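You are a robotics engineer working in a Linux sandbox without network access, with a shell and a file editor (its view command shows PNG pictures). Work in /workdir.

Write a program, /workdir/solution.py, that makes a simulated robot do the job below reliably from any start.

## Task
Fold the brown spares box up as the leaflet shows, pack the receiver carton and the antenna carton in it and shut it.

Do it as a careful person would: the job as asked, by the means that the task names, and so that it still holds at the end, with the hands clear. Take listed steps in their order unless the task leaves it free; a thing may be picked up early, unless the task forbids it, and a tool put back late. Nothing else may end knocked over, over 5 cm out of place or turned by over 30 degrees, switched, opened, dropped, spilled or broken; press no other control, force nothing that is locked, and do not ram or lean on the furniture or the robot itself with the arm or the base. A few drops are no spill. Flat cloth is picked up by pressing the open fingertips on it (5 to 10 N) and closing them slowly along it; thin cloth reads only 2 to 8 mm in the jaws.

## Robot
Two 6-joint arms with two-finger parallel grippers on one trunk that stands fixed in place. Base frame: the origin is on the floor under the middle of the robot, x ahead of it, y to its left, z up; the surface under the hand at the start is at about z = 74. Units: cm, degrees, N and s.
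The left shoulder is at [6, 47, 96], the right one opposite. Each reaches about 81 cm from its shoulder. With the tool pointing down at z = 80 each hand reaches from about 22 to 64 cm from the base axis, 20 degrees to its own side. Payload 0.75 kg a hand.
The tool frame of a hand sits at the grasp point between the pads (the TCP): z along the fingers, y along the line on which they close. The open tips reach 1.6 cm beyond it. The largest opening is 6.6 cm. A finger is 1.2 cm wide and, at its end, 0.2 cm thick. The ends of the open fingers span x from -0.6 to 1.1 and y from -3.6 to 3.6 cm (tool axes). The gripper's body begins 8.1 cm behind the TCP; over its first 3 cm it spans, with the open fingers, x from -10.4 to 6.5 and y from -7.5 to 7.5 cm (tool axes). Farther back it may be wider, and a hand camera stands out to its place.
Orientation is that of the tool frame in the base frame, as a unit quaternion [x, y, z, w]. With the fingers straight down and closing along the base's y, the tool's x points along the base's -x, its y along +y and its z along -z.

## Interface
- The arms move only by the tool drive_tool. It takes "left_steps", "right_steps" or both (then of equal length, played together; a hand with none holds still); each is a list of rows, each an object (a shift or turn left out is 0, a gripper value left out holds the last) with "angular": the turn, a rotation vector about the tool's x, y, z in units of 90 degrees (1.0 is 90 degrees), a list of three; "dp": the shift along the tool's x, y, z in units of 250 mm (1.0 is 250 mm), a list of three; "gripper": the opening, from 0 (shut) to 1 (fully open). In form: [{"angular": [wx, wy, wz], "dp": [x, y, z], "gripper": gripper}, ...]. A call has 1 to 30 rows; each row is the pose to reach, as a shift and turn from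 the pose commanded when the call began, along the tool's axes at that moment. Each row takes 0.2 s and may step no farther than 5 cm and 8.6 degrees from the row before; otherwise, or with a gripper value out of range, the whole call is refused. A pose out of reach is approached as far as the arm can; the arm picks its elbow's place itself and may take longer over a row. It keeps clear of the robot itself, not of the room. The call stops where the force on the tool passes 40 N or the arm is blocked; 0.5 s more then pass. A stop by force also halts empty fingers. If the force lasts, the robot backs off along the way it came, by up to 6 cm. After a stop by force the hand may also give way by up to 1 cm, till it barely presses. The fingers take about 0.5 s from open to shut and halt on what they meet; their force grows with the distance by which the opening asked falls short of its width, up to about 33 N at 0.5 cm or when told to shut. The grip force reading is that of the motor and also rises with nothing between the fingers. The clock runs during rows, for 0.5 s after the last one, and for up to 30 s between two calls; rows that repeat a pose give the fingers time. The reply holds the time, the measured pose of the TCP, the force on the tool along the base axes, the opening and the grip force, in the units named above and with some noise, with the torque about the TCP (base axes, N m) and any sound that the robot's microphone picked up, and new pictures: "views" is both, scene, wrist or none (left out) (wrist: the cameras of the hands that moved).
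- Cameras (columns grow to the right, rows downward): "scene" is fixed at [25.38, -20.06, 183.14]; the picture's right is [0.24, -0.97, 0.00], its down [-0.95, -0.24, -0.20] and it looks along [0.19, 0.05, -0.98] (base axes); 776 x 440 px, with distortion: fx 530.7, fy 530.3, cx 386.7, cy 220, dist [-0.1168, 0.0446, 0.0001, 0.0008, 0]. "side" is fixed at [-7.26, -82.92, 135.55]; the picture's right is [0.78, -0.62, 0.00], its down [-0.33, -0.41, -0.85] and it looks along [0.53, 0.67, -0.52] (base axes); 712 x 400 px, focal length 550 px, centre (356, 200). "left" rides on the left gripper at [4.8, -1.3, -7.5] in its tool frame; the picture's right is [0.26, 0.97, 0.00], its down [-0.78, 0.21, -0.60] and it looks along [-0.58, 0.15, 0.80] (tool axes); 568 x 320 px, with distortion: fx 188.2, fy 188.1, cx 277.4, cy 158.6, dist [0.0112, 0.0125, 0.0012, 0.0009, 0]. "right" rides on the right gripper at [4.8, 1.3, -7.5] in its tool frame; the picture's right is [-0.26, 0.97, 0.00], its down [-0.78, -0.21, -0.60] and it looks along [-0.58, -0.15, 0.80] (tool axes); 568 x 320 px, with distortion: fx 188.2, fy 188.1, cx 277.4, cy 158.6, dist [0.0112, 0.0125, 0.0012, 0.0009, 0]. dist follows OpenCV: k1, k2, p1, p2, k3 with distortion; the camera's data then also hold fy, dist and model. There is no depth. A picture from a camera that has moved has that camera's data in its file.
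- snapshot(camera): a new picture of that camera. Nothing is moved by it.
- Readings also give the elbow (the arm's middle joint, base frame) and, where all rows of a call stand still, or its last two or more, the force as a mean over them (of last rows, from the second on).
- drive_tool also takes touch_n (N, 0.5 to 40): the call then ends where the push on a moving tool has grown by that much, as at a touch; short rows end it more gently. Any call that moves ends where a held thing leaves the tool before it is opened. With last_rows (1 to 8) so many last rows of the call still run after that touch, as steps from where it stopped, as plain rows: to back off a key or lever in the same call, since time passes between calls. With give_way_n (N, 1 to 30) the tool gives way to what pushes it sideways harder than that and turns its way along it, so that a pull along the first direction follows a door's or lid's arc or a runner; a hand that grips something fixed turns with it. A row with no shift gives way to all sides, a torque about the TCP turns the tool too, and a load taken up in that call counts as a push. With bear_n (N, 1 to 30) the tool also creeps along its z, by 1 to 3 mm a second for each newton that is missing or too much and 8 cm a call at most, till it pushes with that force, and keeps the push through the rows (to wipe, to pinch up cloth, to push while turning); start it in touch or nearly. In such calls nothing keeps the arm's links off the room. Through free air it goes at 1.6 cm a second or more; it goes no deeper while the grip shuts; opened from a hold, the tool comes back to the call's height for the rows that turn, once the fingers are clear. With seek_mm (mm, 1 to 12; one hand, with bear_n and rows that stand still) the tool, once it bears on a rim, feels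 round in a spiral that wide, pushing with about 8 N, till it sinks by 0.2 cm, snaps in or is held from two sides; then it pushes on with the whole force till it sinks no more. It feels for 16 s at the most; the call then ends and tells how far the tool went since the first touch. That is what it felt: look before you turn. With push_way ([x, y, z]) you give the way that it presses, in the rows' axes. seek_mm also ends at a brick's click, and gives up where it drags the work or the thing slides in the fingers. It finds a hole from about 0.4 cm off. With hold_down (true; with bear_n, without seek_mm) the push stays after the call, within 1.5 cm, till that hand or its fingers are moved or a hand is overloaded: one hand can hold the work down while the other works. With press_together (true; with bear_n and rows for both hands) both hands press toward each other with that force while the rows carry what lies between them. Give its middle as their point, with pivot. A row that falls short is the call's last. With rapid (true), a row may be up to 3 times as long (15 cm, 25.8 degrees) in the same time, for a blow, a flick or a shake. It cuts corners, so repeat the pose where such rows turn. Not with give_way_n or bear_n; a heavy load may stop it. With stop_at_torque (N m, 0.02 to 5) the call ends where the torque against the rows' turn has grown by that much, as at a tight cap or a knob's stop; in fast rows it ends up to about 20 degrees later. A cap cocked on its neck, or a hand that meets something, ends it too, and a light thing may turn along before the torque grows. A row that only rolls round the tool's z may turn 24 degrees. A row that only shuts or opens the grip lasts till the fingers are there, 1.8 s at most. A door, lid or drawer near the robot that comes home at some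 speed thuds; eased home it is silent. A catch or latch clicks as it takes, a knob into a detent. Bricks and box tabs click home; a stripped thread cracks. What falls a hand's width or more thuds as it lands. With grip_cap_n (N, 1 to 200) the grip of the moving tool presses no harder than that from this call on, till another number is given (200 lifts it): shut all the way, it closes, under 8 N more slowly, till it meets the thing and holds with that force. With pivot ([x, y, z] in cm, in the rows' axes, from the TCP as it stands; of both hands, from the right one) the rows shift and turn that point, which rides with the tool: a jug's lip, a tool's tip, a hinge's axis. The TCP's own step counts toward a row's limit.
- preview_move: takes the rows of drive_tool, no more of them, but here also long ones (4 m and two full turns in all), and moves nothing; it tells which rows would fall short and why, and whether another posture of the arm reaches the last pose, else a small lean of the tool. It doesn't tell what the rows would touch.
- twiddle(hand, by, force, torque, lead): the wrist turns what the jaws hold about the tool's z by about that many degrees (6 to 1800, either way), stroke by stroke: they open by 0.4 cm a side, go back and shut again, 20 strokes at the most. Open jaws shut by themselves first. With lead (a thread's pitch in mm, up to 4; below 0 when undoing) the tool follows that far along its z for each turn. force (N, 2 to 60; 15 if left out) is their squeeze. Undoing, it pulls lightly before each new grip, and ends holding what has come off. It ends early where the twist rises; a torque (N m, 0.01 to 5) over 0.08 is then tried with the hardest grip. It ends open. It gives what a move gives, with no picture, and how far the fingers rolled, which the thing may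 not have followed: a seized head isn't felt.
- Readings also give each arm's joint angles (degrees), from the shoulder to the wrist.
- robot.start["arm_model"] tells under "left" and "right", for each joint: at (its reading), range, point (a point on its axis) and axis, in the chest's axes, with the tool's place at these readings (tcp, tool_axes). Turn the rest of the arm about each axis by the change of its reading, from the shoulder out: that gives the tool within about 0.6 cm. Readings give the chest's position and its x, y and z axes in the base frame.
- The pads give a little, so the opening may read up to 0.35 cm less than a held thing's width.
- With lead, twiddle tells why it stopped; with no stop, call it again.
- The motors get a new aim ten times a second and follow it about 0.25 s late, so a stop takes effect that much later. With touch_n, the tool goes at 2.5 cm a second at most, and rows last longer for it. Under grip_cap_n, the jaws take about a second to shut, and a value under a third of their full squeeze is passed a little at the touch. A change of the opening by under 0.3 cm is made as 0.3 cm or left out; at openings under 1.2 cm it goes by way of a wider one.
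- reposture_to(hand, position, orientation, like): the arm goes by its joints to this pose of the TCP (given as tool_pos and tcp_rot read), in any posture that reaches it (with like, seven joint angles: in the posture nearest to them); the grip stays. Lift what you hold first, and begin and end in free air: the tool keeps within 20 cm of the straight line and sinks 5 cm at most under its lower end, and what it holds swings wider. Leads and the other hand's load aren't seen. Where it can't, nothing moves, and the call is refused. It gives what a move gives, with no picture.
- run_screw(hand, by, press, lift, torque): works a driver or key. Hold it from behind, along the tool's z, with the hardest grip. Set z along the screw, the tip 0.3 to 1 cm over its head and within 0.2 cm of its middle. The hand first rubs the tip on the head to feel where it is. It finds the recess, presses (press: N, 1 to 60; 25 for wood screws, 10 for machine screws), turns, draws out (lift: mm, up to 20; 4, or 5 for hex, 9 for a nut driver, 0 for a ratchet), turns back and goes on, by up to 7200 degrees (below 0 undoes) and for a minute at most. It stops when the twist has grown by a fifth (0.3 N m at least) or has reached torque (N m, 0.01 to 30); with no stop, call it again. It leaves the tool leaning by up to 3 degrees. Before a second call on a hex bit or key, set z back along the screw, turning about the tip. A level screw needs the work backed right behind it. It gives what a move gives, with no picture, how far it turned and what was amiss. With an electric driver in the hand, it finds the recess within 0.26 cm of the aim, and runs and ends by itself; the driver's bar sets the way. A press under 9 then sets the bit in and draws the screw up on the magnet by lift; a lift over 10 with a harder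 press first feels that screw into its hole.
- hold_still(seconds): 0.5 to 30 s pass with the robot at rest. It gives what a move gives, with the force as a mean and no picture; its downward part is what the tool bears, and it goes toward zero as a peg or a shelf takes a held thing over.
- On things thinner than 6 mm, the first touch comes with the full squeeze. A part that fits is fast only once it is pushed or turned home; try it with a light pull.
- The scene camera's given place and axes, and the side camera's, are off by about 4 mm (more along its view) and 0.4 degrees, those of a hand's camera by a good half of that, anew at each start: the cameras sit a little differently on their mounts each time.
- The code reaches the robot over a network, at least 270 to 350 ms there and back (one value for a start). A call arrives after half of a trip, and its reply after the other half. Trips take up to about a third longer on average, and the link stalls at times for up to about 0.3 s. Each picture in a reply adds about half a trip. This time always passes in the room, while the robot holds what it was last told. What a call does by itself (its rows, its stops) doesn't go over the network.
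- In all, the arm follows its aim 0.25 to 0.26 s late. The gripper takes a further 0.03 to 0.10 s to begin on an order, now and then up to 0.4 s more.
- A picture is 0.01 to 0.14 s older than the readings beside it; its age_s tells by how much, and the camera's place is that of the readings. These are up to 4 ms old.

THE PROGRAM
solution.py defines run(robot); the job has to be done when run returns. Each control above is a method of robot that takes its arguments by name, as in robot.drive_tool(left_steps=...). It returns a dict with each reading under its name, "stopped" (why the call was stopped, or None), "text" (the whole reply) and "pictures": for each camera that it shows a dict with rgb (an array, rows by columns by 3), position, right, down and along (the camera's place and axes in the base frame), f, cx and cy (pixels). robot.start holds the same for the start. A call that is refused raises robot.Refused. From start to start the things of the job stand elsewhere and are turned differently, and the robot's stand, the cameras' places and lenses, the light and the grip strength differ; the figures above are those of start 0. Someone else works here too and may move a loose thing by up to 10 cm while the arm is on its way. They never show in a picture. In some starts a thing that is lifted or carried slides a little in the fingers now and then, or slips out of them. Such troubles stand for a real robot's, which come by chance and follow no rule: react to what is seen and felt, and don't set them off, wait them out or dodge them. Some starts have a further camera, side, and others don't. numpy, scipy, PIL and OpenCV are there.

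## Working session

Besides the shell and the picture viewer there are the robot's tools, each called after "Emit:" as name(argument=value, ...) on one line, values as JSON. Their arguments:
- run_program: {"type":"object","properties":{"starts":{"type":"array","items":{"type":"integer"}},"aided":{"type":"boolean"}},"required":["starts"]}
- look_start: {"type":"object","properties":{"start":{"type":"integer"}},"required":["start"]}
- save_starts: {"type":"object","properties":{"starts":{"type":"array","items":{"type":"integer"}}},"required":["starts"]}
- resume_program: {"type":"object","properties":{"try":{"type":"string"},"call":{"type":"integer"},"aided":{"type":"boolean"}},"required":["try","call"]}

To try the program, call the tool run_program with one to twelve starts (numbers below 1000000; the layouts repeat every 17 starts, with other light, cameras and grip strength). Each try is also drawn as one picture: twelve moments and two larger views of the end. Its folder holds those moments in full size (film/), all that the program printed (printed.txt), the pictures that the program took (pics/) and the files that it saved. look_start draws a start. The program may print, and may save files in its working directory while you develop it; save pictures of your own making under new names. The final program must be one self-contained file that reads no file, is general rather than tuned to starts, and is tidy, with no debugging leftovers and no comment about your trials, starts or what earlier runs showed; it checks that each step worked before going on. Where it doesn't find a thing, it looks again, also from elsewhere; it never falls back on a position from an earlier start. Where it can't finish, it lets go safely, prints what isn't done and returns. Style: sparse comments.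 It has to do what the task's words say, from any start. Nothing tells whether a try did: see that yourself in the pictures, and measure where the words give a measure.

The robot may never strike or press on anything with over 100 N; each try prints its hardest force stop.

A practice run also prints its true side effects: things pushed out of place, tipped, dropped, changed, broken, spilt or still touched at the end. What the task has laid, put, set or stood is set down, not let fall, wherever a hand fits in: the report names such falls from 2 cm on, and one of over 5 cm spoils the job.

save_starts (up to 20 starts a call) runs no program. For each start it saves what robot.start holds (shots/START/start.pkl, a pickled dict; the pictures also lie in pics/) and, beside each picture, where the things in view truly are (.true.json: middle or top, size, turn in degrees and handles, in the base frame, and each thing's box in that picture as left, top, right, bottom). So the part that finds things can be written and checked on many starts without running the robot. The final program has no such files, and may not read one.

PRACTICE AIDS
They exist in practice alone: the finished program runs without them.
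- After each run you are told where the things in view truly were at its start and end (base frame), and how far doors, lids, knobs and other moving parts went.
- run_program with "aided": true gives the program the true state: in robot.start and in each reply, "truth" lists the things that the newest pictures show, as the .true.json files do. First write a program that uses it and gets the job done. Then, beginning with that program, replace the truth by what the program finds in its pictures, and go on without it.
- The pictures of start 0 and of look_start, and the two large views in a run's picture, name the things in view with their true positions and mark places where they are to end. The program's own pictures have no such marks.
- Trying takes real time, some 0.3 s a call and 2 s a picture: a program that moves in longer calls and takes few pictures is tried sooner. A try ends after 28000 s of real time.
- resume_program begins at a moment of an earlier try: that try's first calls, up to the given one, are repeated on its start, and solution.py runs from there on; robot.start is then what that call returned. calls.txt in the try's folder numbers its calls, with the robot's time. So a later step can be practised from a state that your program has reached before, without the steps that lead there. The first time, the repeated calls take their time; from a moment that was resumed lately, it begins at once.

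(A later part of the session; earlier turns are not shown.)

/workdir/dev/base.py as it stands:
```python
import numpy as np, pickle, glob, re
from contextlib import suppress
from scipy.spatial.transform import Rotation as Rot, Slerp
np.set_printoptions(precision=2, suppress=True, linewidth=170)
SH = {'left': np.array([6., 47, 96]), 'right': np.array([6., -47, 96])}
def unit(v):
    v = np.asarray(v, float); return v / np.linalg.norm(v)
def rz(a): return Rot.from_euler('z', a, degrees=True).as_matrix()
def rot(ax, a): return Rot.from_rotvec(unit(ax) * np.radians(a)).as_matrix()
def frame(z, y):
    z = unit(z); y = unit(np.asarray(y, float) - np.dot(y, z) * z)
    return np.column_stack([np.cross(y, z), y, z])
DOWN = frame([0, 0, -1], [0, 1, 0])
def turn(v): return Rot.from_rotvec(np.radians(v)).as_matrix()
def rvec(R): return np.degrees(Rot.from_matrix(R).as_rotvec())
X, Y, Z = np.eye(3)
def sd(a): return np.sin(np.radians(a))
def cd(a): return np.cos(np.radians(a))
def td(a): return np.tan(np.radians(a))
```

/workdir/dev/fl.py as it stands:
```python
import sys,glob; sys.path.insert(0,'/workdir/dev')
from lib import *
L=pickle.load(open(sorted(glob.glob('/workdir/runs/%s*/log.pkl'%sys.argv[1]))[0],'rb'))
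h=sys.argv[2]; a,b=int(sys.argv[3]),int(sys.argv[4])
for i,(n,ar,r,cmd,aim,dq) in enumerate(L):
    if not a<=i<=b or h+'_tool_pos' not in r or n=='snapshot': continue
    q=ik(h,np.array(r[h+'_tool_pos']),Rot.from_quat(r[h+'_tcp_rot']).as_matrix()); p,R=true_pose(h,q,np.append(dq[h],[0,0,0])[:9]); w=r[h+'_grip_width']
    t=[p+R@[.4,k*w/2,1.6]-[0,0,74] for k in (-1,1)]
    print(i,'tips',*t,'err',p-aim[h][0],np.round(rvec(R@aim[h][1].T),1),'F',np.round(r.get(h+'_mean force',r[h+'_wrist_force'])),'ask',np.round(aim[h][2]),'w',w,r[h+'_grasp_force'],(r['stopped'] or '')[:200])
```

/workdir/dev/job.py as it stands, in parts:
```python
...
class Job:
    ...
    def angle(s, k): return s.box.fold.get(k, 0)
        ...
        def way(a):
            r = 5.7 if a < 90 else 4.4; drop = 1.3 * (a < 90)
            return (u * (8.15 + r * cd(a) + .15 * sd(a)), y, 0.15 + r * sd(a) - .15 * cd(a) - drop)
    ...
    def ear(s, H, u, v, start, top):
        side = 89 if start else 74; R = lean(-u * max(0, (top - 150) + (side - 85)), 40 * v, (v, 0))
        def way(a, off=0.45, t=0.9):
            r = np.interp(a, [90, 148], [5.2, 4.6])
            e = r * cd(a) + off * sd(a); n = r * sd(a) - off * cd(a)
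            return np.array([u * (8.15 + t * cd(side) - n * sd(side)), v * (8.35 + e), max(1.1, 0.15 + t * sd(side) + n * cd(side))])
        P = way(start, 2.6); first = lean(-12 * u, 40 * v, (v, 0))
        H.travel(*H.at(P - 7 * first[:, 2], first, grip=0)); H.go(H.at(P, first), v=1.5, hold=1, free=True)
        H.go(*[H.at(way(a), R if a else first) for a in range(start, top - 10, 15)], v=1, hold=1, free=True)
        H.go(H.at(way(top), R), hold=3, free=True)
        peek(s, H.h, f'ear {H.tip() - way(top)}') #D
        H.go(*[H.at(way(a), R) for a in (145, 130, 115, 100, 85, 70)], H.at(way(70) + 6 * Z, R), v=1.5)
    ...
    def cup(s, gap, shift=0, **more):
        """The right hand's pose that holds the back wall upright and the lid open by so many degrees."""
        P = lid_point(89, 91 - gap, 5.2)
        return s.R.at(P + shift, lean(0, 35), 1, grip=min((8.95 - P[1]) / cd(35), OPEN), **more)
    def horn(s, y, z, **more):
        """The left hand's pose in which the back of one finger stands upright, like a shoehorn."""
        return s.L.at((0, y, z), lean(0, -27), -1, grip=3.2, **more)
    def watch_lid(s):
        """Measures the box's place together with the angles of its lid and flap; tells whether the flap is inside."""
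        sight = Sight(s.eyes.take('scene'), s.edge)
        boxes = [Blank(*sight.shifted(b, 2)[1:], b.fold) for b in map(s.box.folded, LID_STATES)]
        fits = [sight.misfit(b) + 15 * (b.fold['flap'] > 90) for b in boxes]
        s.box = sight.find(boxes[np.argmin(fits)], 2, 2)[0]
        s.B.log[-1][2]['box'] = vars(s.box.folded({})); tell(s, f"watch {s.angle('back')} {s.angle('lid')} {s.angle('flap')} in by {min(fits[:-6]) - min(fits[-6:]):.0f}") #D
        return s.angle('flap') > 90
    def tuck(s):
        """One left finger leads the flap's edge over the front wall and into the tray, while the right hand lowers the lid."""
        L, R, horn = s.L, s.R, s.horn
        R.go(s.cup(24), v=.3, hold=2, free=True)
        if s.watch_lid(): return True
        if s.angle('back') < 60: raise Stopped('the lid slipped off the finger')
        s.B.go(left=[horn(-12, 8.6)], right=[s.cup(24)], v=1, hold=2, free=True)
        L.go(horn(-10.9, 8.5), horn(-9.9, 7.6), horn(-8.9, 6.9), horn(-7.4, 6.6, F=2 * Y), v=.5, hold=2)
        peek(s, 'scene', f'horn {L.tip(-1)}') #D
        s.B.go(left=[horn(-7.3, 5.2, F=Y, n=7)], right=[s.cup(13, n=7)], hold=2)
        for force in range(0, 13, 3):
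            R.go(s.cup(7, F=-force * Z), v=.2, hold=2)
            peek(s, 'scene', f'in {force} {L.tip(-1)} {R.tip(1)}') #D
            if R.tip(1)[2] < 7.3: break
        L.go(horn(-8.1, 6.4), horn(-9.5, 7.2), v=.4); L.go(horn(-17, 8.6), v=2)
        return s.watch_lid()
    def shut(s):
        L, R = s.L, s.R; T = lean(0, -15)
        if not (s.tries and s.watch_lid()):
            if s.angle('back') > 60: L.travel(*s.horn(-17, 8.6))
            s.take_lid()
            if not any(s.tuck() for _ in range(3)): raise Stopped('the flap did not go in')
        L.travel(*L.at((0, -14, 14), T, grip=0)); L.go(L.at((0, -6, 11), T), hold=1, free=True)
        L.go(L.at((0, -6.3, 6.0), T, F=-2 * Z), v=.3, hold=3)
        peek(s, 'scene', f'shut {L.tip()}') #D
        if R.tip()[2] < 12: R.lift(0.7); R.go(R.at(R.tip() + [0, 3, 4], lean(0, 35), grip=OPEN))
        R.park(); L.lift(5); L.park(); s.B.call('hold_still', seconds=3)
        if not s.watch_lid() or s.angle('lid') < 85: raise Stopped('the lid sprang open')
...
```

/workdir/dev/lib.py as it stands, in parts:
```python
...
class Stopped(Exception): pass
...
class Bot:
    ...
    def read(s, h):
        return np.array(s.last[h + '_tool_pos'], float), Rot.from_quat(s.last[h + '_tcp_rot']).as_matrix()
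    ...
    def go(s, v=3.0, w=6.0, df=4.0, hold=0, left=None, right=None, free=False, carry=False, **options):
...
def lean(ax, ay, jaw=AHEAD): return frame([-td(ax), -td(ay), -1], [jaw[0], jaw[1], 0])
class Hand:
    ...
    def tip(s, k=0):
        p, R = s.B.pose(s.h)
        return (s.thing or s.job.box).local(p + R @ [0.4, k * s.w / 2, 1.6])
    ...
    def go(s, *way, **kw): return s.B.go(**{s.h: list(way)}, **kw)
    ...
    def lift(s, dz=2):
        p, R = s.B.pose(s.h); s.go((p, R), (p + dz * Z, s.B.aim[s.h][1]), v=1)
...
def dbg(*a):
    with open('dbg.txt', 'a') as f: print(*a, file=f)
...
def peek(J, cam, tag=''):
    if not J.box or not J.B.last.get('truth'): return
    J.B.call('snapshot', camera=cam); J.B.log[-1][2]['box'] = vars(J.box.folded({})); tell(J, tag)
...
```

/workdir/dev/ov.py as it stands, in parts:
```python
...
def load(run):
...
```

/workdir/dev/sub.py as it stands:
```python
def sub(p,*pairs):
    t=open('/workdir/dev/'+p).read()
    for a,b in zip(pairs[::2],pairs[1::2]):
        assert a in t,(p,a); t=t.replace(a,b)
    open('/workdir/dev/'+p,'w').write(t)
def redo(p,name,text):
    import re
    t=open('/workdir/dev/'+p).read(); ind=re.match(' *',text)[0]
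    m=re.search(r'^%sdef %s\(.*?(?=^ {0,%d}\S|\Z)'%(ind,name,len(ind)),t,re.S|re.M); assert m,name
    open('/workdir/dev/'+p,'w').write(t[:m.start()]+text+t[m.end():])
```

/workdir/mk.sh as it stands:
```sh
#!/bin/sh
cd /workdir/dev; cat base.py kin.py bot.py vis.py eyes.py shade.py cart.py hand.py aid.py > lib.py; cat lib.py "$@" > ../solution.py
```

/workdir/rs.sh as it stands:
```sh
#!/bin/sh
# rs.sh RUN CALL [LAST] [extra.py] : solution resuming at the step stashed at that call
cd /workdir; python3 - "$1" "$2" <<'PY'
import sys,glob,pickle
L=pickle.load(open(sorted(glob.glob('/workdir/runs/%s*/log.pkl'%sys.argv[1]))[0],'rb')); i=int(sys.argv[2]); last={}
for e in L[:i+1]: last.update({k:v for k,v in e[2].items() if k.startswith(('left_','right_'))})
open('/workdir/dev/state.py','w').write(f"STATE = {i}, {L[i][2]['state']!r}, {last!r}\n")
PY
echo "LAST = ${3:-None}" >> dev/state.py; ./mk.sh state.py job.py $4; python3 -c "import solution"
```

View /workdir/a.png

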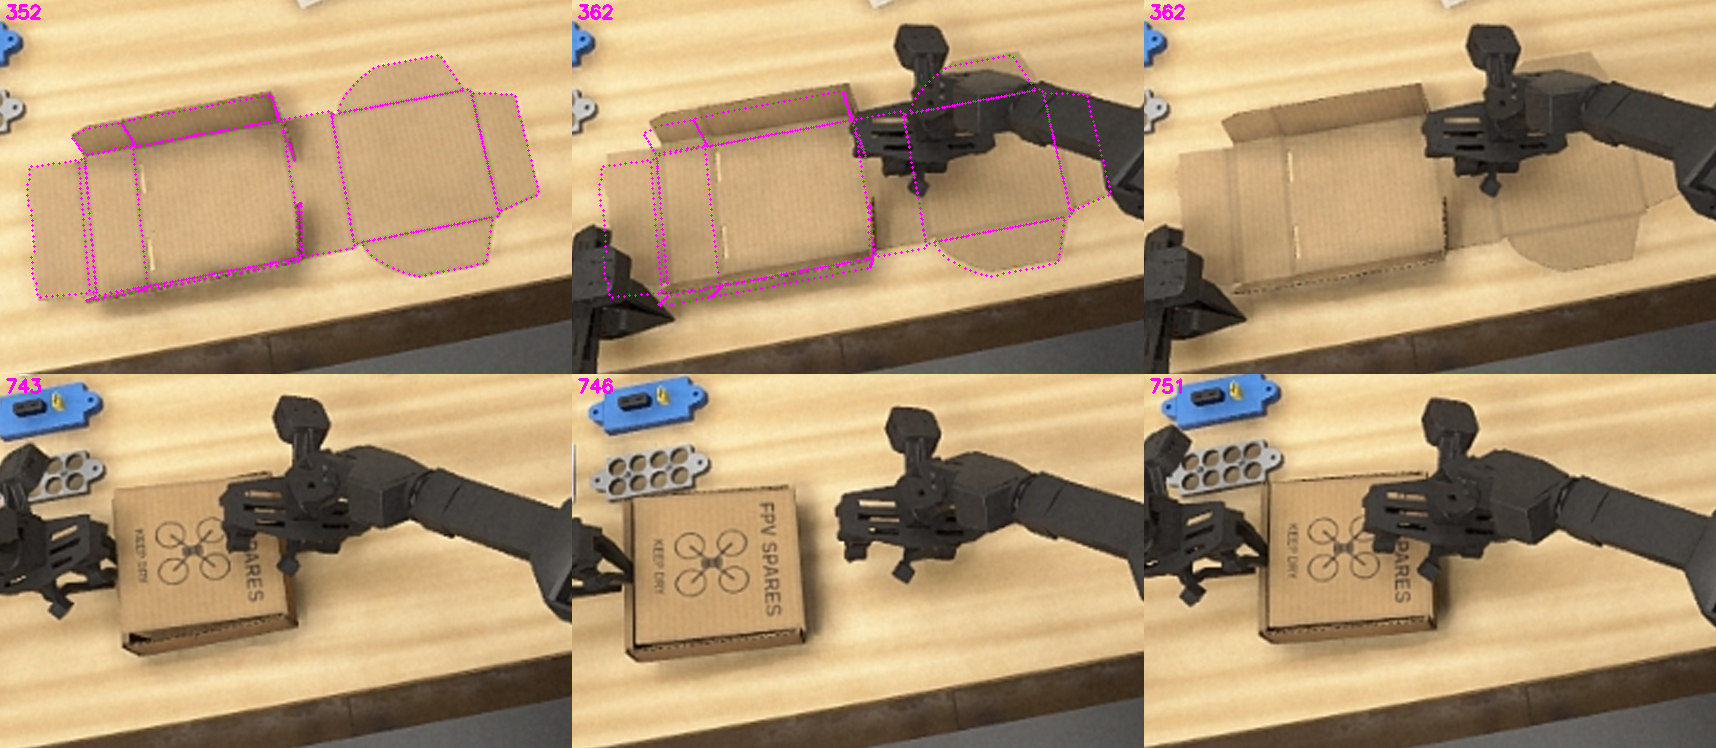

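```bash
cd /workdir && cat dev/room.py; python3 - <<'E'
import sys,glob,re; sys.path.insert(0,'/workdir/dev')
from lib import *
for d in sorted(glob.glob('/workdir/runs/06[346]_*')):
    L=pickle.load(open(d+'/log.pkl','rb')); out=[]
    for j in [int(m) for m in re.findall(r'\[(\d+)\] ear ',open(d+'/dbg.txt').read())]:
        n,ar,r,cmd,aim,dq=L[j-3]; h='left' if 'left_steps' in ar else 'right'
        out.append(f"{h[0]}{np.linalg.norm(r[h+'_wrist_force']):.0f}")
    print(d[-11:],out)
E
for r in 062_start18 061_start46 066_start38 066_start20; do echo $r; python3 dev/room.py $r 2.0 | cut -c1-150 | head -24; done
```

```text
import sys; sys.path.insert(0,'/workdir/dev')
from rep import *
def pts(x0,x1,y,z0,z1): return [(a,b,c) for a in np.linspace(x0,x1,4) for b in np.linspace(-y,y,5) for c in (z0,(z0+z1)/2,z1)]
PARTS={'rail':pts(-3.5,3,7.5,-11,-8),'motor':pts(-3,3,2.8,-21,-11),'dummy':pts(-11.8,-6,2.2,-15,-9),'cam':pts(3.5,6.3,2.5,-10,-7),'finger':pts(-.1,.9,3.5,-1,1.6)}
def boxd(P,lo,hi): return np.max(np.maximum(np.array(lo)-P,P-np.array(hi)),1).min()
def tent(P,c,yaw):
    Q=(P-[*c,74])@rz(yaw); return np.maximum((abs(Q[:,1])-9.65*(1-Q[:,2]/26.5))*.94,abs(Q[:,0])-21).min()
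e=13
ZONES={'spacer':lambda P:boxd(P,(e+28.35,21.4,0),(e+33.65,55.6,76)),'plid':lambda P:boxd(P,(e+37,21.4,0),(e+42.4,55.6,77.4)),'holder':lambda P:boxd(P,(e+30.35,39.9,0),(e+35.65,74,84.1)),
 'leaf12':lambda P:tent(P,(63.6,-1.1),-98),'leaf1':lambda P:tent(P,(64.9,-13.8),-97),'leafx':lambda P:tent(P,(64,-5),-82)}
r=Run(sys.argv[1]); steps={int(m[1]):m[2] for m in re.finditer(r'== \[(\d+)\] (.*)',open(r.dir+'/dbg.txt').read())}; out={}
for j,en in enumerate(r.L):
    if en[0]!='drive_tool': continue
    for h in SH:
        p0,R0=r.L[j-1][3][h]
        for row in en[1].get(h+'_steps',[]):
            p,R=true_pose(h,ik(h,p0+R0@np.array(row['dp'])*25,R0@turn(np.array(row['angular'])*90)),en[5][h])
            for part,Q in PARTS.items():
                P=p+np.array(Q)@R.T
                for z,f in ZONES.items():
                    d=f(P)
                    if d<float(sys.argv[2]): out.setdefault((steps[max(k for k in steps if k<=j)],h[0],part,z),[]).append((d,j))
for k,v in out.items(): print(*k,f'{min(v)[0]:.1f} at {min(v)[1]}',sorted({j for d,j in v})[:8])
063_start26 ['r7', 'r10', 'l16', 'l8', 'r5', 'r6']
064_start22 ['r8', 'r8', 'l12', 'l10', 'r7', 'r7']
064_start27 ['r10', 'r7', 'l20', 'l8', 'r5', 'r6']
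064_start38 ['r15', 'r7', 'l6', 'l10', 'r6', 'r6']
066_start19 ['r11', 'r9', 'l20', 'l8', 'r6', 'r8']
066_start20 ['r12', 'r9', 'l17', 'l10', 'r7', 'r8']
066_start24 ['r10', 'r7', 'l22', 'l8', 'r4', 'r7']
066_start38 ['r6', 'r7', 'l19', 'l9', 'r6', 'r8']
062_start18
put the receiver carton aside l dummy holder 1.3 at 48 [45, 46, 48, 49]
put the antenna carton aside l dummy holder 1.4 at 66 [63, 64, 66, 67]
start the inner wall l finger spacer 1.9 at 295 [293, 294, 295]
fold the back ears in r rail leaf12 -2.6 at 327 [326, 327, 328]
fold the back ears in r finger leaf12 -1.9 at 327 [326, 327, 328]
fold the back ears in r rail leaf1 -1.2 at 327 [326, 327, 328]
fold the back ears in r cam leaf12 0.9 at 327 [327, 328]
fold the back ears in r rail leafx 1.2 at 327 [327]
fold the back ears in r motor leaf12 1.5 at 327 [327]
fold the back ears in r finger leaf1 1.0 at 327 [327]
fold the back ears in r finger leafx 1.4 at 327 [327]
fold the front ears in l rail leafx 0.7 at 350 [350, 351, 352, 353]
fold the front ears in l finger leafx -1.9 at 351 [350, 351, 352]
fold the front ears in l rail leaf12 0.3 at 351 [351, 352]
fold the front ears in l cam plid 0.5 at 351 [351, 352]
fold the front ears in l finger leaf12 0.9 at 351 [351]
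roll the front wall over l finger spacer 0.9 at 368 [367, 368, 369, 372, 382]
roll the front wall over l rail spacer -1.5 at 369 [368, 369]
roll the front wall over l dummy plid 1.6 at 369 [369]
roll the front wall over l dummy leafx 0.1 at 386 [382, 383, 385, 386, 387, 388, 389, 390]
pack the receiver carton l dummy holder 1.3 at 733 [732, 733]
pack the receiver carton l rail holder 1.9 at 736 [736]
pack the receiver carton l finger spacer 0.2 at 736 [736]
pack the antenna carton l dummy holder 1.4 at 751 [751, 752]
061_start46
put the receiver carton aside l dummy holder 1.2 at 99 [98, 99, 101, 102]
put the antenna carton aside l rail holder 1.5 at 108 [108, 109, 110]
put the antenna carton aside l dummy holder 1.4 at 119 [116, 117, 119, 120]
fold the near side up l dummy leafx 1.8 at 286 [279, 280, 286]
start the inner wall l finger spacer 1.2 at 371 [369, 370, 371, 372]
fold the back ears in r rail leaf12 -1.9 at 400 [399, 400, 401]
fold the back ears in r finger leaf12 -1.6 at 400 [399, 400, 401]
fold the back ears in r rail leaf1 -0.6 at 400 [400, 401]
fold the back ears in r finger leaf1 1.3 at 400 [400]
fold the front ears in l rail leafx -0.6 at 424 [423, 424, 425, 426]
fold the front ears in l finger leafx -3.1 at 424 [423, 424, 425]
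fold the front ears in l rail leaf12 -0.5 at 424 [423, 424, 425]
fold the front ears in l finger leaf12 0.3 at 424 [424, 425]
fold the front ears in l cam plid 0.5 at 424 [424, 425]
fold the front ears in l dummy leafx 1.8 at 424 [424]
roll the front wall over l finger spacer -0.8 at 441 [440, 441, 442, 445, 455]
roll the front wall over l rail spacer -1.1 at 442 [441, 442]
roll the front wall over l dummy leafx -0.7 at 459 [455, 456, 458, 459, 460, 461, 462, 463]
pack the receiver carton l dummy holder 1.4 at 730 [730, 731]
pack the receiver carton l rail holder 1.9 at 734 [734]
pack the receiver carton l finger spacer 0.6 at 734 [734]
pack the antenna carton l dummy holder 1.6 at 749 [749, 750]
pack the antenna carton l finger spacer 1.1 at 753 [753]
shut the lid l finger spacer 2.0 at 792 [792, 796]
066_start38
learn the arms' errors r rail leaf1 1.6 at 13 [11, 13]
put the receiver carton aside l dummy holder 0.4 at 58 [57, 58, 60, 61]
put the antenna carton aside l dummy leafx -0.2 at 69 [66, 67, 68, 69, 70, 71, 83]
put the antenna carton aside l dummy leaf12 1.9 at 68 [68, 69]
put the antenna carton aside l dummy holder 0.5 at 87 [86, 87, 89, 90]
lay the blank square r dummy leaf1 0.4 at 100 [100]
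fold the back ears in r finger leaf12 -0.6 at 343 [342, 343, 344]
fold the back ears in r rail leaf12 -1.0 at 343 [343, 344]
fold the back ears in r rail leaf1 1.3 at 343 [343]
fold the back ears in r cam leaf12 1.6 at 343 [343]
fold the front ears in l finger leafx -2.3 at 387 [387, 388]
fold the front ears in l rail leafx 0.5 at 388 [387, 388, 389, 391]
fold the front ears in l cam plid 0.4 at 388 [387, 388]
fold the front ears in l finger leaf12 1.2 at 387 [387]
fold the front ears in l cam spacer 1.4 at 387 [387, 388]
roll the front wall over l rail spacer -0.0 at 404 [404, 405]
roll the front wall over l dummy leafx -0.6 at 422 [418, 419, 421, 422, 423, 424, 425, 426]
fold the far wing in r rail leaf12 1.0 at 547 [544, 545, 546, 547, 548, 571]
pack the receiver carton l dummy holder 0.4 at 673 [672, 673]
pack the antenna carton l dummy holder 0.4 at 692 [692, 693]
pack the antenna carton l finger spacer 1.5 at 696 [696]
shut the lid l finger spacer 0.9 at 765 [713, 735, 744, 752, 757, 765, 768]
shut the lid l rail holder 0.9 at 768 [763, 765, 768]
shut the lid l finger holder 1.3 at 769 [769, 771]
066_start20
put the receiver carton aside l dummy holder 1.1 at 43 [42, 43, 45, 46]
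put the antenna carton aside l dummy leafx 1.5 at 58 [58]
put the antenna carton aside l finger spacer 1.8 at 59 [58, 59]
put the antenna carton aside l dummy holder 1.3 at 61 [61, 62, 64, 65]
start the inner wall l finger spacer 0.7 at 273 [270, 271, 272, 273, 274, 284]
fold the back ears in r finger leaf12 0.4 at 302 [302]
fold the back ears in r rail leaf12 0.7 at 302 [302, 303]
fold the front ears in l finger leafx -1.8 at 326 [326, 327]
fold the front ears in l cam plid 0.3 at 326 [326, 327]
fold the front ears in l rail leafx 0.7 at 327 [326, 327, 328]
fold the front ears in l cam spacer 1.4 at 326 [326, 327]
fold the front ears in l finger leaf12 1.8 at 326 [326]
roll the front wall over l rail spacer -1.2 at 344 [343, 344]
roll the front wall over l finger spacer 1.6 at 357 [357]
roll the front wall over l dummy leafx -0.5 at 361 [357, 358, 360, 361, 362, 363, 364, 365]
pack the receiver carton l dummy holder 1.8 at 615 [614, 615]
pack the receiver carton l rail holder 1.9 at 618 [618]
pack the receiver carton l finger spacer 0.3 at 618 [618]
pack the antenna carton l dummy holder 2.0 at 634 [634]
pack the antenna carton l finger spacer 0.6 at 638 [638]
shut the lid l finger spacer 1.3 at 677 [655, 669, 677, 684]
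```

```bash
cd /workdir && python3 - <<'E'
import sys; sys.path.insert(0,'/workdir/dev')
from sub import sub, redo
sub('job.py', "P = way(start, 2.6); first", "P = way(start, 2.6 if start else 3.3 + 0.3 * u); first")
redo('job.py','tuck','''    def tuck(s):
        """One left finger bends the flap's edge in behind the front wall, and the right hand presses the lid down past it."""
        L, R, horn = s.L, s.R, s.horn
        R.go(s.cup(24), v=.3, hold=2, free=True)
        if s.watch_lid(): return True
        if s.angle('back') < 60: raise Stopped('the lid slipped off the finger')
        s.B.go(left=[horn(-12, 8.6)], right=[s.cup(24)], v=1, hold=2, free=True)
        L.go(horn(-10.9, 8.5), horn(-9.9, 7.6), horn(-8.9, 7.1), horn(-7.2, 7.1, F=2 * Y), v=.5, hold=2)
        peek(s, 'scene', f'horn {L.tip(-1)}') #D
        s.B.go(left=[horn(-7.1, 6.7, F=2 * Y, n=7)], right=[s.cup(13, n=7)], hold=2)
        for force in range(0, 16, 3):
            R.go(s.cup(7, F=-force * Z), v=.2, hold=2)
            peek(s, 'scene', f'in {force} {L.tip(-1)} {R.tip(1)}') #D
            if R.tip(1)[2] < 7.15: break
        L.go(horn(-9.5, 7.3), v=.5); L.go(horn(-17, 8.6), v=2)
        return s.watch_lid()
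''')
E
grep -n '== ' runs/066_start38/dbg.txt | tail -2; ./rs.sh 066_start38 707
```

```text
155:== [687] pack the antenna carton
162:== [707] shut the lid
```

Emit:
resume_program(try="runs/066_start38", call=707, aided=true)

```text
start 38: the program ran to its end; ended at 1810 s after 54 calls; force stops 1, the hardest at 40 N; side effects: none; picture: runs/067_start38/film.png
truly, at the start (base frame, cm): brown spares box middle [47.3, -31.6, 74.2], turned 166.0 degrees; receiver carton middle [34.9, 8.1, 74.8], turned -129.0 degrees; brown spares box inside top [47.2, -31.7, 74.3], turned 166.0 degrees; antenna carton middle [45.0, 4.9, 74.8], turned 84.0 degrees; brown spares box right side middle [36.6, -28.8, 74.1], turned to -0.0 degrees (shut 90.0, open 0.0); brown spares box back wall middle [44.4, -42.7, 74.2], turned to 0.0 degrees (shut 90.0, open 0.0); brown spares box right back ear middle [33.8, -39.7, 74.1], turned to 0.0 degrees (shut 90.0, open 0.0); brown spares box right front ear middle [39.4, -17.9, 74.2], turned to -0.0 degrees (shut 90.0, open 0.0); brown spares box left side middle [58.0, -34.3, 74.1], turned to -0.0 degrees (shut 90.0, open 0.0); grey cell spacer middle [54.0, 28.5, 75.0], turned -90.0 degrees; brown spares box left back ear middle [55.1, -45.2, 74.1], turned to 0.0 degrees (shut 90.0, open 0.0); brown spares box inner wall middle [51.7, -14.3, 74.1], turned to 0.0 degrees (shut 90.0, open 0.0); brown spares box front wall middle [50.2, -20.4, 74.1], turned to -0.0 degrees (shut 90.0, open 0.0); brown spares box lid middle [41.7, -53.4, 74.2], turned to -0.0 degrees (shut 90.0, open 0.0); brown spares box right lid wing middle [32.0, -51.2, 74.2], turned to 0.0 degrees (shut 90.0, open 0.0); brown spares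 box wall top middle [51.0, -17.3, 74.1], turned to 0.0 degrees (shut 90.0, open 0.0)
truly, at the end (base frame, cm): brown spares box middle [39.7, 9.5, 74.1], turned -179.0 degrees; receiver carton middle [39.0, 6.4, 75.1], turned 0.0 degrees; brown spares box inside top [39.7, 9.4, 74.3], turned -179.0 degrees; antenna carton middle [38.9, 12.7, 75.1], turned -179.0 degrees; brown spares box wall top middle [39.6, 17.9, 79.8], turned to 91.8 degrees (shut 90.0, open 0.0); brown spares box right front ear middle [34.4, 17.8, 77.0], turned to 89.6 degrees (shut 90.0, open 0.0); brown spares box front wall middle [39.6, 18.2, 77.0], turned to 89.5 degrees (shut 90.0, open 0.0); brown spares box inner wall middle [39.6, 17.5, 77.0], turned to 87.5 degrees (shut 90.0, open 0.0); brown spares box lid flap middle [39.7, 17.0, 76.8], turned to 85.4 degrees (shut 90.0, open 0.0); brown spares box left front ear middle [44.9, 17.9, 77.0], turned to 89.6 degrees (shut 90.0, open 0.0); cell holder middle [56.0, 47.0, 79.4], turned -90.0 degrees; grey cell spacer middle [54.0, 28.5, 75.0], turned -90.0 degrees; brown spares box right side middle [31.6, 9.4, 77.0], turned to 89.7 degrees (shut 90.0, open 0.0); brown spares box right lid wing middle [32.1, 9.0, 77.3], turned to 90.7 degrees (shut 90.0, open 0.0); lithium cell middle [53.5, 63.7, 77.9], turned 90.0 degrees; brown spares box lid middle [39.7, 8.8, 79.5], turned to 94.4 degrees (shut 90.0, open 0.0)
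truly, parts that move: brown spares box right side turns from 90 (shut) to 0 (open) degrees: -0 at the start, -0 to 136.6 on the way, 89.7 at the end; brown spares box back wall turns from 90 (shut) to 0 (open) degrees: 0 at the start, -0.1 to 90.5 on the way, 87.9 at the end; brown spares box right back ear turns from 90 (shut) to 0 (open) degrees: 0 at the start, -3.9 to 171.5 on the way, 89.9 at the end; brown spares box right front ear turns from 90 (shut) to 0 (open) degrees: -0 at the start, -3.9 to 147.6 on the way, 89.6 at the end; brown spares box left side turns from 90 (shut) to 0 (open) degrees: -0 at the start, -0.2 to 134.9 on the way, 89.7 at the end; brown spares box left back ear turns from 90 (shut) to 0 (open) degrees: 0 at the start, -1.1 to 161.3 on the way, 89.5 at the end; brown spares box inner wall turns from 90 (shut) to 0 (open) degrees: 0 at the start, 0 to 111.1 on the way, 87.5 at the end; brown spares box front wall turns from 90 (shut) to 0 (open) degrees: -0 at the start, -0.2 to 90.5 on the way, 89.5 at the end
```

```bash
cd /workdir; python3 dev/brief.py 067 | cut -c1-200; ./rs.sh 064_start27 676
```

```text
#### /workdir/runs/067_start38
== [707] shut the lid
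[718] up SN=90 SF=90 ENf=90 EFf=90 fro=90 top=92 inn=87 bac=90 lid=14 WN=92 WF=92 fla=65
[720] rest EFb=90 fla=57
[723] up 
[725] bent ENb=92 lid=31
[731] watch 89 62 50 in by -45 lid=64 fla=49
[734] horn [-0.18 -7.57 6.9 ] (39.5,9.7,179) d(-0.4,-0.2,-1) lid=66 fla=102
[737] in 0 [-0.31 -7.22 6.61] [-0.34 3.38 7.85] (39.9,10.3,181) d(-0.8,-0.8,1) lid=68 fla=114
[739] in 3 [-0.36 -7.27 6.58] [-0.39 3.33 7.83] (40.0,10.3,181) d(-0.9,-0.8,1) 
[741] in 6 [-0.33 -7.27 6.53] [-0.41 3.32 7.79] (40.0,10.3,181) d(-0.9,-0.8,1) 
[743] in 9 [-0.33 -7.35 6.44] [-0.43 3.28 7.75] (40.0,10.3,181) d(-0.9,-0.8,1) 
[745] in 12 [-0.33 -7.37 6.41] [-0.44 3.28 7.72] (40.0,10.3,181) d(-0.9,-0.8,1) 
[747] in 15 [-0.33 -7.49 6.33] [-0.46 3.59 7.24] (40.0,10.3,181) d(-0.9,-0.8,1) t1 ENb=89 bac=87 lid=80 fla=108
[750] watch 89 94 92 in by 173 lid=94 fla=85
[754] shut [ 0.31 -6.2 5.85] 
[761] watch 89 94 92 in by 147 
```

Emit:
resume_program(try="runs/064_start27", call=676, aided=true)

```text
start 27: the program ran to its end; ended at 1747 s after 71 calls; force stops 0; side effects: none; picture: runs/068_start27/film.png
truly, at the start (base frame, cm): brown spares box middle [40.5, 1.7, 74.1], turned 164.0 degrees; receiver carton middle [33.3, 29.1, 74.8], turned -5.0 degrees; brown spares box inside top [40.5, 1.6, 74.3], turned 164.0 degrees; antenna carton middle [49.5, 29.9, 74.8], turned -103.0 degrees; orange t-shirt middle [48.3, -67.2, 78.0], its own corners (two of the hem, then the upper outer ends) [[49.3, -55.5, 74.2], [50.2, -68.3, 74.2], [37.9, -57.1, 74.2], [55.4, -59.9, 74.1]], the middle of its top edge [45.9, -80.6, 74.5], 13% lying open; brown spares box inner wall middle [45.5, 18.9, 74.1], turned to 0.0 degrees (shut 90.0, open 0.0); brown spares box right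 front ear middle [33.1, 15.6, 74.1], turned to -0.0 degrees (shut 90.0, open 0.0); brown spares box wall top middle [44.6, 15.9, 74.1], turned to -0.0 degrees (shut 90.0, open 0.0); brown spares box lid flap middle [31.4, -30.0, 74.1], turned to 0.0 degrees (shut 90.0, open 0.0); grey cell spacer middle [54.0, 48.5, 75.0], turned -90.0 degrees; brown spares box front wall middle [43.7, 12.8, 74.1], turned to -0.0 degrees (shut 90.0, open 0.0); blue pack lid middle [62.7, 48.5, 75.7], turned -90.0 degrees; brown spares box left lid wing middle [43.8, -23.0, 74.1], turned to 0.0 degrees (shut 90.0, open 0.0); brown spares box left front ear middle [54.2, 9.5, 74.1], turned to -0.0 degrees (shut 90.0, open 0.0); brown spares box right side middle [29.9, 4.8, 74.1], turned to -0.0 degrees (shut 90.0, open 0.0)
truly, at the end (base frame, cm): brown spares box middle [38.2, 8.5, 74.1], turned -180.0 degrees; receiver carton middle [37.9, 5.6, 75.1], turned 0.0 degrees; brown spares box inside top [38.2, 8.4, 74.3], turned -180.0 degrees; antenna carton middle [37.7, 11.8, 75.1], turned -180.0 degrees; brown spares box wall top middle [38.2, 16.9, 79.9], turned to 87.7 degrees (shut 90.0, open 0.0); brown spares box front wall middle [38.2, 17.2, 77.0], turned to 89.5 degrees (shut 90.0, open 0.0); brown spares box inner wall middle [38.2, 16.5, 77.1], turned to 91.6 degrees (shut 90.0, open 0.0); brown spares box lid flap middle [38.2, 16.1, 76.9], turned to 85.7 degrees (shut 90.0, open 0.0); grey cell spacer middle [54.0, 48.5, 75.0], turned -90.0 degrees; orange t-shirt middle [48.3, -67.2, 78.0], its own corners (two of the hem, then the upper outer ends) [[49.3, -55.5, 74.2], [50.2, -68.3, 74.2], [37.9, -57.1, 74.2], [55.4, -59.9, 74.1]], the middle of its top edge [45.9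, -80.6, 74.5], 13% lying open; brown spares box right side middle [30.1, 8.5, 77.0], turned to 89.6 degrees (shut 90.0, open 0.0); brown spares box right lid wing middle [30.5, 8.0, 77.3], turned to 89.1 degrees (shut 90.0, open 0.0); brown spares box lid middle [38.2, 7.8, 79.6], turned to 94.1 degrees (shut 90.0, open 0.0); blue pack lid middle [62.7, 48.5, 75.7], turned -90.0 degrees
truly, parts that move: brown spares box inner wall turns from 90 (shut) to 0 (open) degrees: 0 at the start, 0 to 92.4 on the way, 91.6 at the end; brown spares box right front ear turns from 90 (shut) to 0 (open) degrees: -0 at the start, -0 to -0 on the way, -0 at the end; brown spares box wall top turns from 90 (shut) to 0 (open) degrees: -0 at the start, -0 to 87.8 on the way, 87.7 at the end; brown spares box lid flap turns from 90 (shut) to 0 (open) degrees: 0 at the start, 0 to 116.4 on the way, 85.7 at the end; brown spares box front wall turns from 90 (shut) to 0 (open) degrees: -0 at the start, -0 to 89.7 on the way, 89.5 at the end; brown spares box left lid wing turns from 90 (shut) to 0 (open) degrees: 0 at the start, 0 to 88.3 on the way, 88.2 at the end; brown spares box left front ear turns from 90 (shut) to 0 (open) degrees: -0 at the start, -0 to -0 on the way, -0 at the end; brown spares box right side turns from 90 (shut) to 0 (open) degrees: -0 at the start, -0 to 89.6 on the way, 89.6 at the end
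```

```bash
cd /workdir; python3 dev/brief.py 068 | cut -c1-200
```

```text
#### /workdir/runs/068_start27
== [676] shut the lid
[687] up (38.7,8.8,178) d(0.2,-0.4,-0) SN=89 SF=89 ENb=90 EFb=90 fro=90 top=87 inn=92 bac=89 lid=13 WN=90 WF=88 fla=70
[689] rest (38.7,8.8,178) d(0.2,-0.4,-0) bac=32 fla=55
[692] up (38.7,8.8,178) d(0.2,-0.4,-0) bac=90
[694] bent (38.7,8.8,178) d(0.2,-0.4,-0) lid=29
[700] watch 89 62 62 in by -75 lid=61
[703] horn [-0.28 -7.66 6.88] (38.9,9.3,178) d(0.1,-0.6,0) fla=100
[706] in 0 [-0.25 -7.22 6.46] [-0.47 3.25 8.16] (39.1,10.1,180) d(-0.1,-1.4,2) fla=115
[708] in 3 [-0.25 -7.22 6.45] [-0.48 3.19 8.15] (39.1,10.1,180) d(-0.1,-1.4,2) 
[710] in 6 [-0.24 -7.21 6.44] [-0.48 3.16 8.16] (39.1,10.1,180) d(-0.1,-1.4,2) 
[712] in 9 [-0.22 -7.2 6.38] [-0.48 3.16 8.13] (39.1,10.1,180) d(-0.1,-1.4,2) 
[714] in 12 [-0.21 -7.2 6.34] [-0.49 3.15 8.1 ] (39.1,10.1,180) d(-0.1,-1.4,2) 
[716] in 15 [-0.19 -7.21 6.31] [-0.48 3.16 8.1 ] (39.1,10.1,180) d(-0.1,-1.4,2) 
[719] watch 89 90 0 in by -43 (38.7,9.0,180) d(0.3,-0.6,0) bac=88 lid=90 fla=6
[721] watch 83 78 35 in by -44 bac=86 lid=77 fla=23
[724] horn [-0.24 -7.56 6.88] bac=89 lid=61 fla=94
[727] in 0 [-0.07 -7.16 6.44] [-0.54 3.25 8.5 ] (38.8,9.3,180) d(-0.0,-0.8,0) fla=108
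[729] in 3 [-0.05 -7.08 6.45] [-0.53 3.36 7.86] (38.8,9.3,180) d(-0.0,-0.8,0) bac=86 lid=73
[731] in 6 [-0.06 -7.05 6.45] [-0.53 3.42 7.75] (38.8,9.3,180) d(-0.0,-0.8,0) 
[733] in 9 [-0.04 -7.08 6.42] [-0.35 3.66 7.02] (38.7,8.9,180) d(0.1,-0.4,0) lid=81
[736] watch 89 94 92 in by 122 (38.3,8.5,180) d(0.3,-0.4,-1) lid=93 fla=87
[740] shut [ 0.2 -6.34 5.74] (38.2,8.5,180) d(0.4,-0.4,-1) 
[747] watch 89 94 92 in by 119 (38.2,8.5,180) d(0.3,-0.4,-0) 
```

```bash
cd /workdir && python3 - <<'E'
import sys; sys.path.insert(0,'/workdir/dev')
from sub import sub, redo
sub('job.py', "lean(0, -27), -1, grip=3.2", "lean(0, -24), -1, grip=3.6")
redo('job.py','tuck','''    def tuck(s):
        """One left finger bends the flap's edge in behind the front wall, and the right hand presses the lid down past it."""
        L, R, horn = s.L, s.R, s.horn
        R.go(s.cup(24), v=.3, hold=2, free=True)
        if s.watch_lid(): return True
        if s.angle('back') < 60: raise Stopped('the lid slipped off the finger')
        s.B.go(left=[horn(-12, 9.2)], right=[s.cup(24)], v=1, hold=2, free=True)
        L.go(horn(-10.9, 9.2), horn(-9.9, 8.4), horn(-8.7, 7.8), horn(-6.3, 7.5, F=2 * Y), v=.5, hold=2)
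        peek(s, 'scene', f'horn {L.tip(-1)}') #D
        for force in range(6, 19, 3):
            s.B.go(left=[horn(-7.1, 6.7, n=7 if force == 6 else 2)], right=[s.cup(22, F=-force * Z)], df=1, hold=2)
            peek(s, 'scene', f'in {force} {L.tip(-1)} {R.tip(1)}') #D
            if R.tip(1)[2] < 7.15: break
        L.go(horn(-9.5, 7.3), v=.5); L.go(horn(-17, 8.6), v=2)
        return s.watch_lid()
''')
E
./rs.sh 064_start27 676
```

```text
(no output)
```

Emit:
resume_program(try="runs/064_start27", call=676, aided=true)

```text
start 27: the program ran to its end; ended at 1699 s after 43 calls; force stops 0; side effects: none; picture: runs/069_start27/film.png
truly, at the start (base frame, cm): brown spares box middle [40.5, 1.7, 74.1], turned 164.0 degrees; receiver carton middle [33.3, 29.1, 74.8], turned -5.0 degrees; brown spares box inside top [40.5, 1.6, 74.3], turned 164.0 degrees; antenna carton middle [49.5, 29.9, 74.8], turned -103.0 degrees; orange t-shirt middle [48.3, -67.2, 78.0], its own corners (two of the hem, then the upper outer ends) [[49.3, -55.5, 74.2], [50.2, -68.3, 74.2], [37.9, -57.1, 74.2], [55.4, -59.9, 74.1]], the middle of its top edge [45.9, -80.6, 74.5], 13% lying open; brown spares box inner wall middle [45.5, 18.9, 74.1], turned to 0.0 degrees (shut 90.0, open 0.0); brown spares box right front ear middle [33.1, 15.6, 74.1], turned to -0.0 degrees (shut 90.0, open 0.0); brown spares box wall top middle [44.6, 15.9, 74.1], turned to -0.0 degrees (shut 90.0, open 0.0); brown spares box lid flap middle [31.4, -30.0, 74.1], turned to 0.0 degrees (shut 90.0, open 0.0); grey cell spacer middle [54.0, 48.5, 75.0], turned -90.0 degrees; brown spares box front wall middle [43.7, 12.8, 74.1], turned to -0.0 degrees (shut 90.0, open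 0.0); blue pack lid middle [62.7, 48.5, 75.7], turned -90.0 degrees; brown spares box left lid wing middle [43.8, -23.0, 74.1], turned to 0.0 degrees (shut 90.0, open 0.0); brown spares box left front ear middle [54.2, 9.5, 74.1], turned to -0.0 degrees (shut 90.0, open 0.0); brown spares box right side middle [29.9, 4.8, 74.1], turned to -0.0 degrees (shut 90.0, open 0.0)
truly, at the end (base frame, cm): brown spares box middle [38.5, 8.9, 74.1], turned 178.0 degrees; receiver carton middle [37.9, 5.7, 75.1], turned -2.0 degrees; brown spares box inside top [38.5, 8.7, 74.3], turned 178.0 degrees; antenna carton middle [38.0, 11.6, 75.1], turned 178.0 degrees; brown spares box wall top middle [38.8, 17.3, 79.9], turned to 87.8 degrees (shut 90.0, open 0.0); brown spares box front wall middle [38.8, 17.6, 77.0], turned to 89.5 degrees (shut 90.0, open 0.0); brown spares box inner wall middle [38.8, 16.9, 77.1], turned to 91.5 degrees (shut 90.0, open 0.0); brown spares box lid flap middle [38.8, 16.4, 77.0], turned to 86.2 degrees (shut 90.0, open 0.0); orange t-shirt middle [48.3, -67.2, 78.0], its own corners (two of the hem, then the upper outer ends) [[49.3, -55.5, 74.2], [50.2, -68.3, 74.2], [37.9, -57.1, 74.2], [55.4, -59.9, 74.1]], the middle of its top edge [45.9, -80.6, 74.5], 13% lying open; grey cell spacer middle [54.0, 48.5, 75.0], turned -90.0 degrees; brown spares box right side middle [30.4, 9.2, 77.0], turned to 89.5 degrees (shut 90.0, open 0.0); brown spares box right lid wing middle [30.8, 8.7, 77.4], turned to 89.6 degrees (shut 90.0, open 0.0); brown spares box lid middle [38.5, 8.2, 79.6], turned to 93.7 degrees (shut 90.0, open 0.0); blue pack lid middle [62.7, 48.5, 75.7], turned -90.0 degrees
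truly, parts that move: brown spares box inner wall turns from 90 (shut) to 0 (open) degrees: 0 at the start, 0 to 92.4 on the way, 91.5 at the end; brown spares box right front ear turns from 90 (shut) to 0 (open) degrees: -0 at the start, -0 to -0 on the way, -0 at the end; brown spares box wall top turns from 90 (shut) to 0 (open) degrees: -0 at the start, -0 to 87.8 on the way, 87.8 at the end; brown spares box lid flap turns from 90 (shut) to 0 (open) degrees: 0 at the start, 0 to 113.5 on the way, 86.2 at the end; brown spares box front wall turns from 90 (shut) to 0 (open) degrees: -0 at the start, -0 to 89.7 on the way, 89.5 at the end; brown spares box left lid wing turns from 90 (shut) to 0 (open) degrees: 0 at the start, 0 to 88.3 on the way, 88.2 at the end; brown spares box left front ear turns from 90 (shut) to 0 (open) degrees: -0 at the start, -0 to -0 on the way, -0 at the end; brown spares box right side turns from 90 (shut) to 0 (open) degrees: -0 at the start, -0 to 89.5 on the way, 89.5 at the end
```

```bash
cd /workdir; python3 dev/brief.py 069 | cut -c1-200; python3 dev/fl.py 069 right 699 720; python3 dev/fl.py 069 left 699 720
```

```text
#### /workdir/runs/069_start27
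== [676] shut the lid
[687] up (38.7,8.8,178) d(0.2,-0.4,-0) SN=89 SF=89 ENb=90 EFb=90 fro=90 top=87 inn=92 bac=89 lid=13 WN=90 WF=88 fla=69
[689] rest (38.7,8.8,178) d(0.2,-0.4,-0) bac=33 fla=55
[692] up (38.7,8.8,178) d(0.2,-0.4,-0) bac=90
[694] bent (38.7,8.8,178) d(0.2,-0.4,-0) lid=28
[700] watch 89 62 62 in by -78 lid=62
[703] horn [-0.14 -6.59 7.44] (38.8,9.2,178) d(0.0,-0.5,-0) fla=114
[705] in 6 [ 0.07 -7.45 6.35] [0.07 4.33 7.11] bac=86 lid=79 fla=98
[708] watch 89 74 92 in by 79 (38.6,8.9,178) d(0.3,-0.5,-1) fla=94
[712] shut [ 0.31 -6.38 5.72] (38.6,8.9,178) d(0.3,-0.5,-1) lid=93 fla=87
[719] watch 89 94 92 in by 107 (38.5,8.9,178) d(0.3,-0.4,-1) 
699 tips [38.52 -0.31  4.79] [38.64  4.65  8.3 ] err [-0.15  0.3   0.14] [ 0.3 -0.1  0.2] F [-3. -3.  4.] ask [0. 0. 0.] w 6.08 1.0 
701 tips [38.52 -0.34  4.48] [38.62  4.65  7.96] err [-0.08 -0.05 -0.17] [-0.1 -0.   0.4] F [-5. -5.  4.] ask [0. 0. 0.] w 6.08 0.8 
702 tips [38.63 -0.31  4.62] [38.76  4.66  8.12] err [ 0.05 -0.04 -0.03] [0.2 0.1 0.3] F [-4. -5.  7.] ask [0. 0. 0.] w 6.08 0.5 
704 tips [38.47 -0.66  3.69] [38.64  4.39  7.11] err [-0.09 -0.36 -0.8 ] [-0.9  0.3 -0.2] F [-2. -2.  7.] ask [ 0.  0. -6.] w 6.1 2.0 
706 tips [38.4  -0.68  3.58] [38.57  4.39  6.97] err [-0.16 -0.37 -0.92] [-1.1  0.4 -0.1] F [-0. -2.  6.] ask [ 0.  0. -6.] w 6.1 1.3 
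707 tips [38.39 -0.68  3.56] [38.56  4.39  6.96] err [-0.17 -0.37 -0.94] [-1.1  0.4 -0.1] F [-0. -1.  6.] ask [ 0.  0. -6.] w 6.1 1.1 
709 tips [38.34 -0.74  3.44] [38.52  4.33  6.83] err [-0.21 -0.42 -1.05] [-1.2  0.5 -0.1] F [-0. -1.  5.] ask [ 0.  0. -6.] w 6.1 1.6 
710 tips [38.33 -0.74  3.42] [38.51  4.32  6.81] err [-0.22 -0.43 -1.07] [-1.2  0.5 -0.1] F [ 1. -1.  4.] ask [ 0.  0. -6.] w 6.1 1.8 
711 tips [38.15 -0.94  3.  ] [38.32  4.12  6.31] err [-0.39 -0.62 -1.53] [-1.7  0.9  0.2] F [-0. -0.  2.] ask [ 0.  0. -6.] w 6.05 0.1 
713 tips [37.71 -1.26  2.61] [37.91  3.77  5.98] err [-0.43 -0.35 -1.07] [-1.2  1.  -0. ] F [ 6.  7. -5.] ask [0. 0. 0.] w 6.05 0.0 
714 tips [37.44 -4.87  5.58] [37.65  0.56  9.25] err [-0.18 -0.39 -0.87] [-1.   0.8 -0.3] F [ 5.  6. -3.] ask [0. 0. 0.] w 6.55 0.0 
715 tips [ 27.35 -49.44  26.27] [ 27.38 -42.89  26.31] err [-0.23 -0.18 -0.11] [ 0.4  0.1 -0.3] F [5. 1. 1.] ask [0. 0. 0.] w 6.55 0.0 
716 tips [ 27.31 -49.45  26.25] [ 27.35 -42.9   26.29] err [-0.26 -0.19 -0.13] [ 0.4  0.2 -0.3] F [4. 2. 0.] ask [0. 0. 0.] w 6.55 0.0 
717 tips [ 27.25 -49.44  26.21] [ 27.29 -42.89  26.25] err [-0.32 -0.18 -0.17] [ 0.4  0.2 -0.3] F [4. 1. 1.] ask [0. 0. 0.] w 6.55 0.1 
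718 tips [ 27.22 -49.46  26.21] [ 27.26 -42.91  26.24] err [-0.35 -0.19 -0.18] [ 0.3  0.3 -0.3] F [4. 1. 1.] ask [0. 0. 0.] w 6.55 0.0 
699 tips [39.45 23.35  8.57] [39.56 26.63  7.1 ] err [ 0.13 -0.02 -0.03] [-0.   0.1 -0.4] F [ 1.  1. -4.] ask [0. 0. 0.] w 3.6 0.0 
701 tips [39.25 20.78  9.24] [39.33 24.07  7.79] err [0.07 0.06 0.05] [ 0.2 -0.3  0.2] F [-4.  3.  1.] ask [0. 0. 0.] w 3.6 0.1 
702 tips [39.16 15.3   7.44] [39.26 18.55  6.02] err [ 0.16  0.26 -0.03] [ 0.3 -0.  -0.2] F [-5.  6.  0.] ask [-0. -2.  0.] w 3.55 0.0 
704 tips [38.98 16.17  6.35] [39.04 19.45  4.91] err [-0.06  0.34 -0.34] [0.3 0.4 0.2] F [2. 0. 1.] ask [0. 0. 0.] w 3.58 0.0 
706 tips [38.85 18.03  7.19] [38.92 21.32  5.72] err [-0.25 -0.18 -0.12] [ 0.   0.6 -0. ] F [ 6. -3. -3.] ask [0. 0. 0.] w 3.6 0.0 
707 tips [39.15 25.58  8.63] [39.24 28.86  7.15] err [-0.15 -0.13  0.02] [-0.3  0.3 -0.2] F [ 6. -1. -3.] ask [0. 0. 0.] w 3.6 0.1 
709 tips [39.06 22.44 14.05] [39.06 22.44 14.05] err [-0.13  0.04  0.05] [ 0.   0.  -0.3] F [-5.  4.  0.] ask [0. 0. 0.] w 0.0 25.7 
710 tips [39.17 14.33 10.95] [39.17 14.33 10.95] err [ 0.17 -0.08 -0.05] [0.2 0.1 0.1] F [-4.  4.  0.] ask [0. 0. 0.] w 0.0 25.5 
711 tips [38.7  14.79  5.72] [38.7  14.79  5.72] err [-0.29  0.09 -0.29] [ 0.1  0.6 -0.1] F [-1. -0.  3.] ask [ 0.  0. -2.] w 0.0 25.5 
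713 tips [38.66 14.87  5.65] [38.66 14.87  5.65] err [-0.33  0.16 -0.36] [ 0.2  0.7 -0.1] F [-3.  0.  2.] ask [ 0.  0. -2.] w 0.0 25.3 
714 tips [38.66 14.88  5.64] [38.66 14.88  5.64] err [-0.33  0.17 -0.37] [ 0.2  0.7 -0.1] F [-3.  1.  2.] ask [ 0.  0. -2.] w 0.0 26.3 
715 tips [38.66 14.9   5.61] [38.66 14.9   5.61] err [-0.33  0.19 -0.4 ] [ 0.3  0.8 -0. ] F [-2.  1.  2.] ask [ 0.  0. -2.] w 0.0 25.9 
716 tips [38.62 15.03 10.42] [38.62 15.03 10.42] err [-0.05  0.13 -0.18] [ 0.1  0.3 -0.1] F [ 0.  1. -4.] ask [0. 0. 0.] w 0.0 25.9 
717 tips [27.25 42.01 26.34] [27.25 42.01 26.34] err [-0.36  0.03 -0.06] [-0.6 -0.4  0. ] F [ 4. -2.  2.] ask [0. 0. 0.] w 0.0 26.2 
718 tips [27.21 42.05 26.3 ] [27.21 42.05 26.3 ] err [-0.4   0.06 -0.1 ] [-0.5 -0.4  0.2] F [ 4. -2.  1.] ask [0. 0. 0.] w 0.0 25.5 
```

```bash
cd /workdir && python3 - <<'E'
import sys; sys.path.insert(0,'/workdir/dev')
from sub import sub, redo
sub('job.py', """            s.B.go(left=[horn(-7.1, 6.7, n=7 if force == 6 else 2)], right=[s.cup(22, F=-force * Z)], df=1, hold=2)""",
"""            s.B.go(left=[horn(-6.9, 6.8)], right=[s.cup(22, F=-force * Z)], v=.15, df=1, hold=2)""", "R.lift(0.7); R.go", "R.lift(1.5); R.go")
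E
./mk.sh job.py; python3 -c "import solution"
```

```text
(no output)
```

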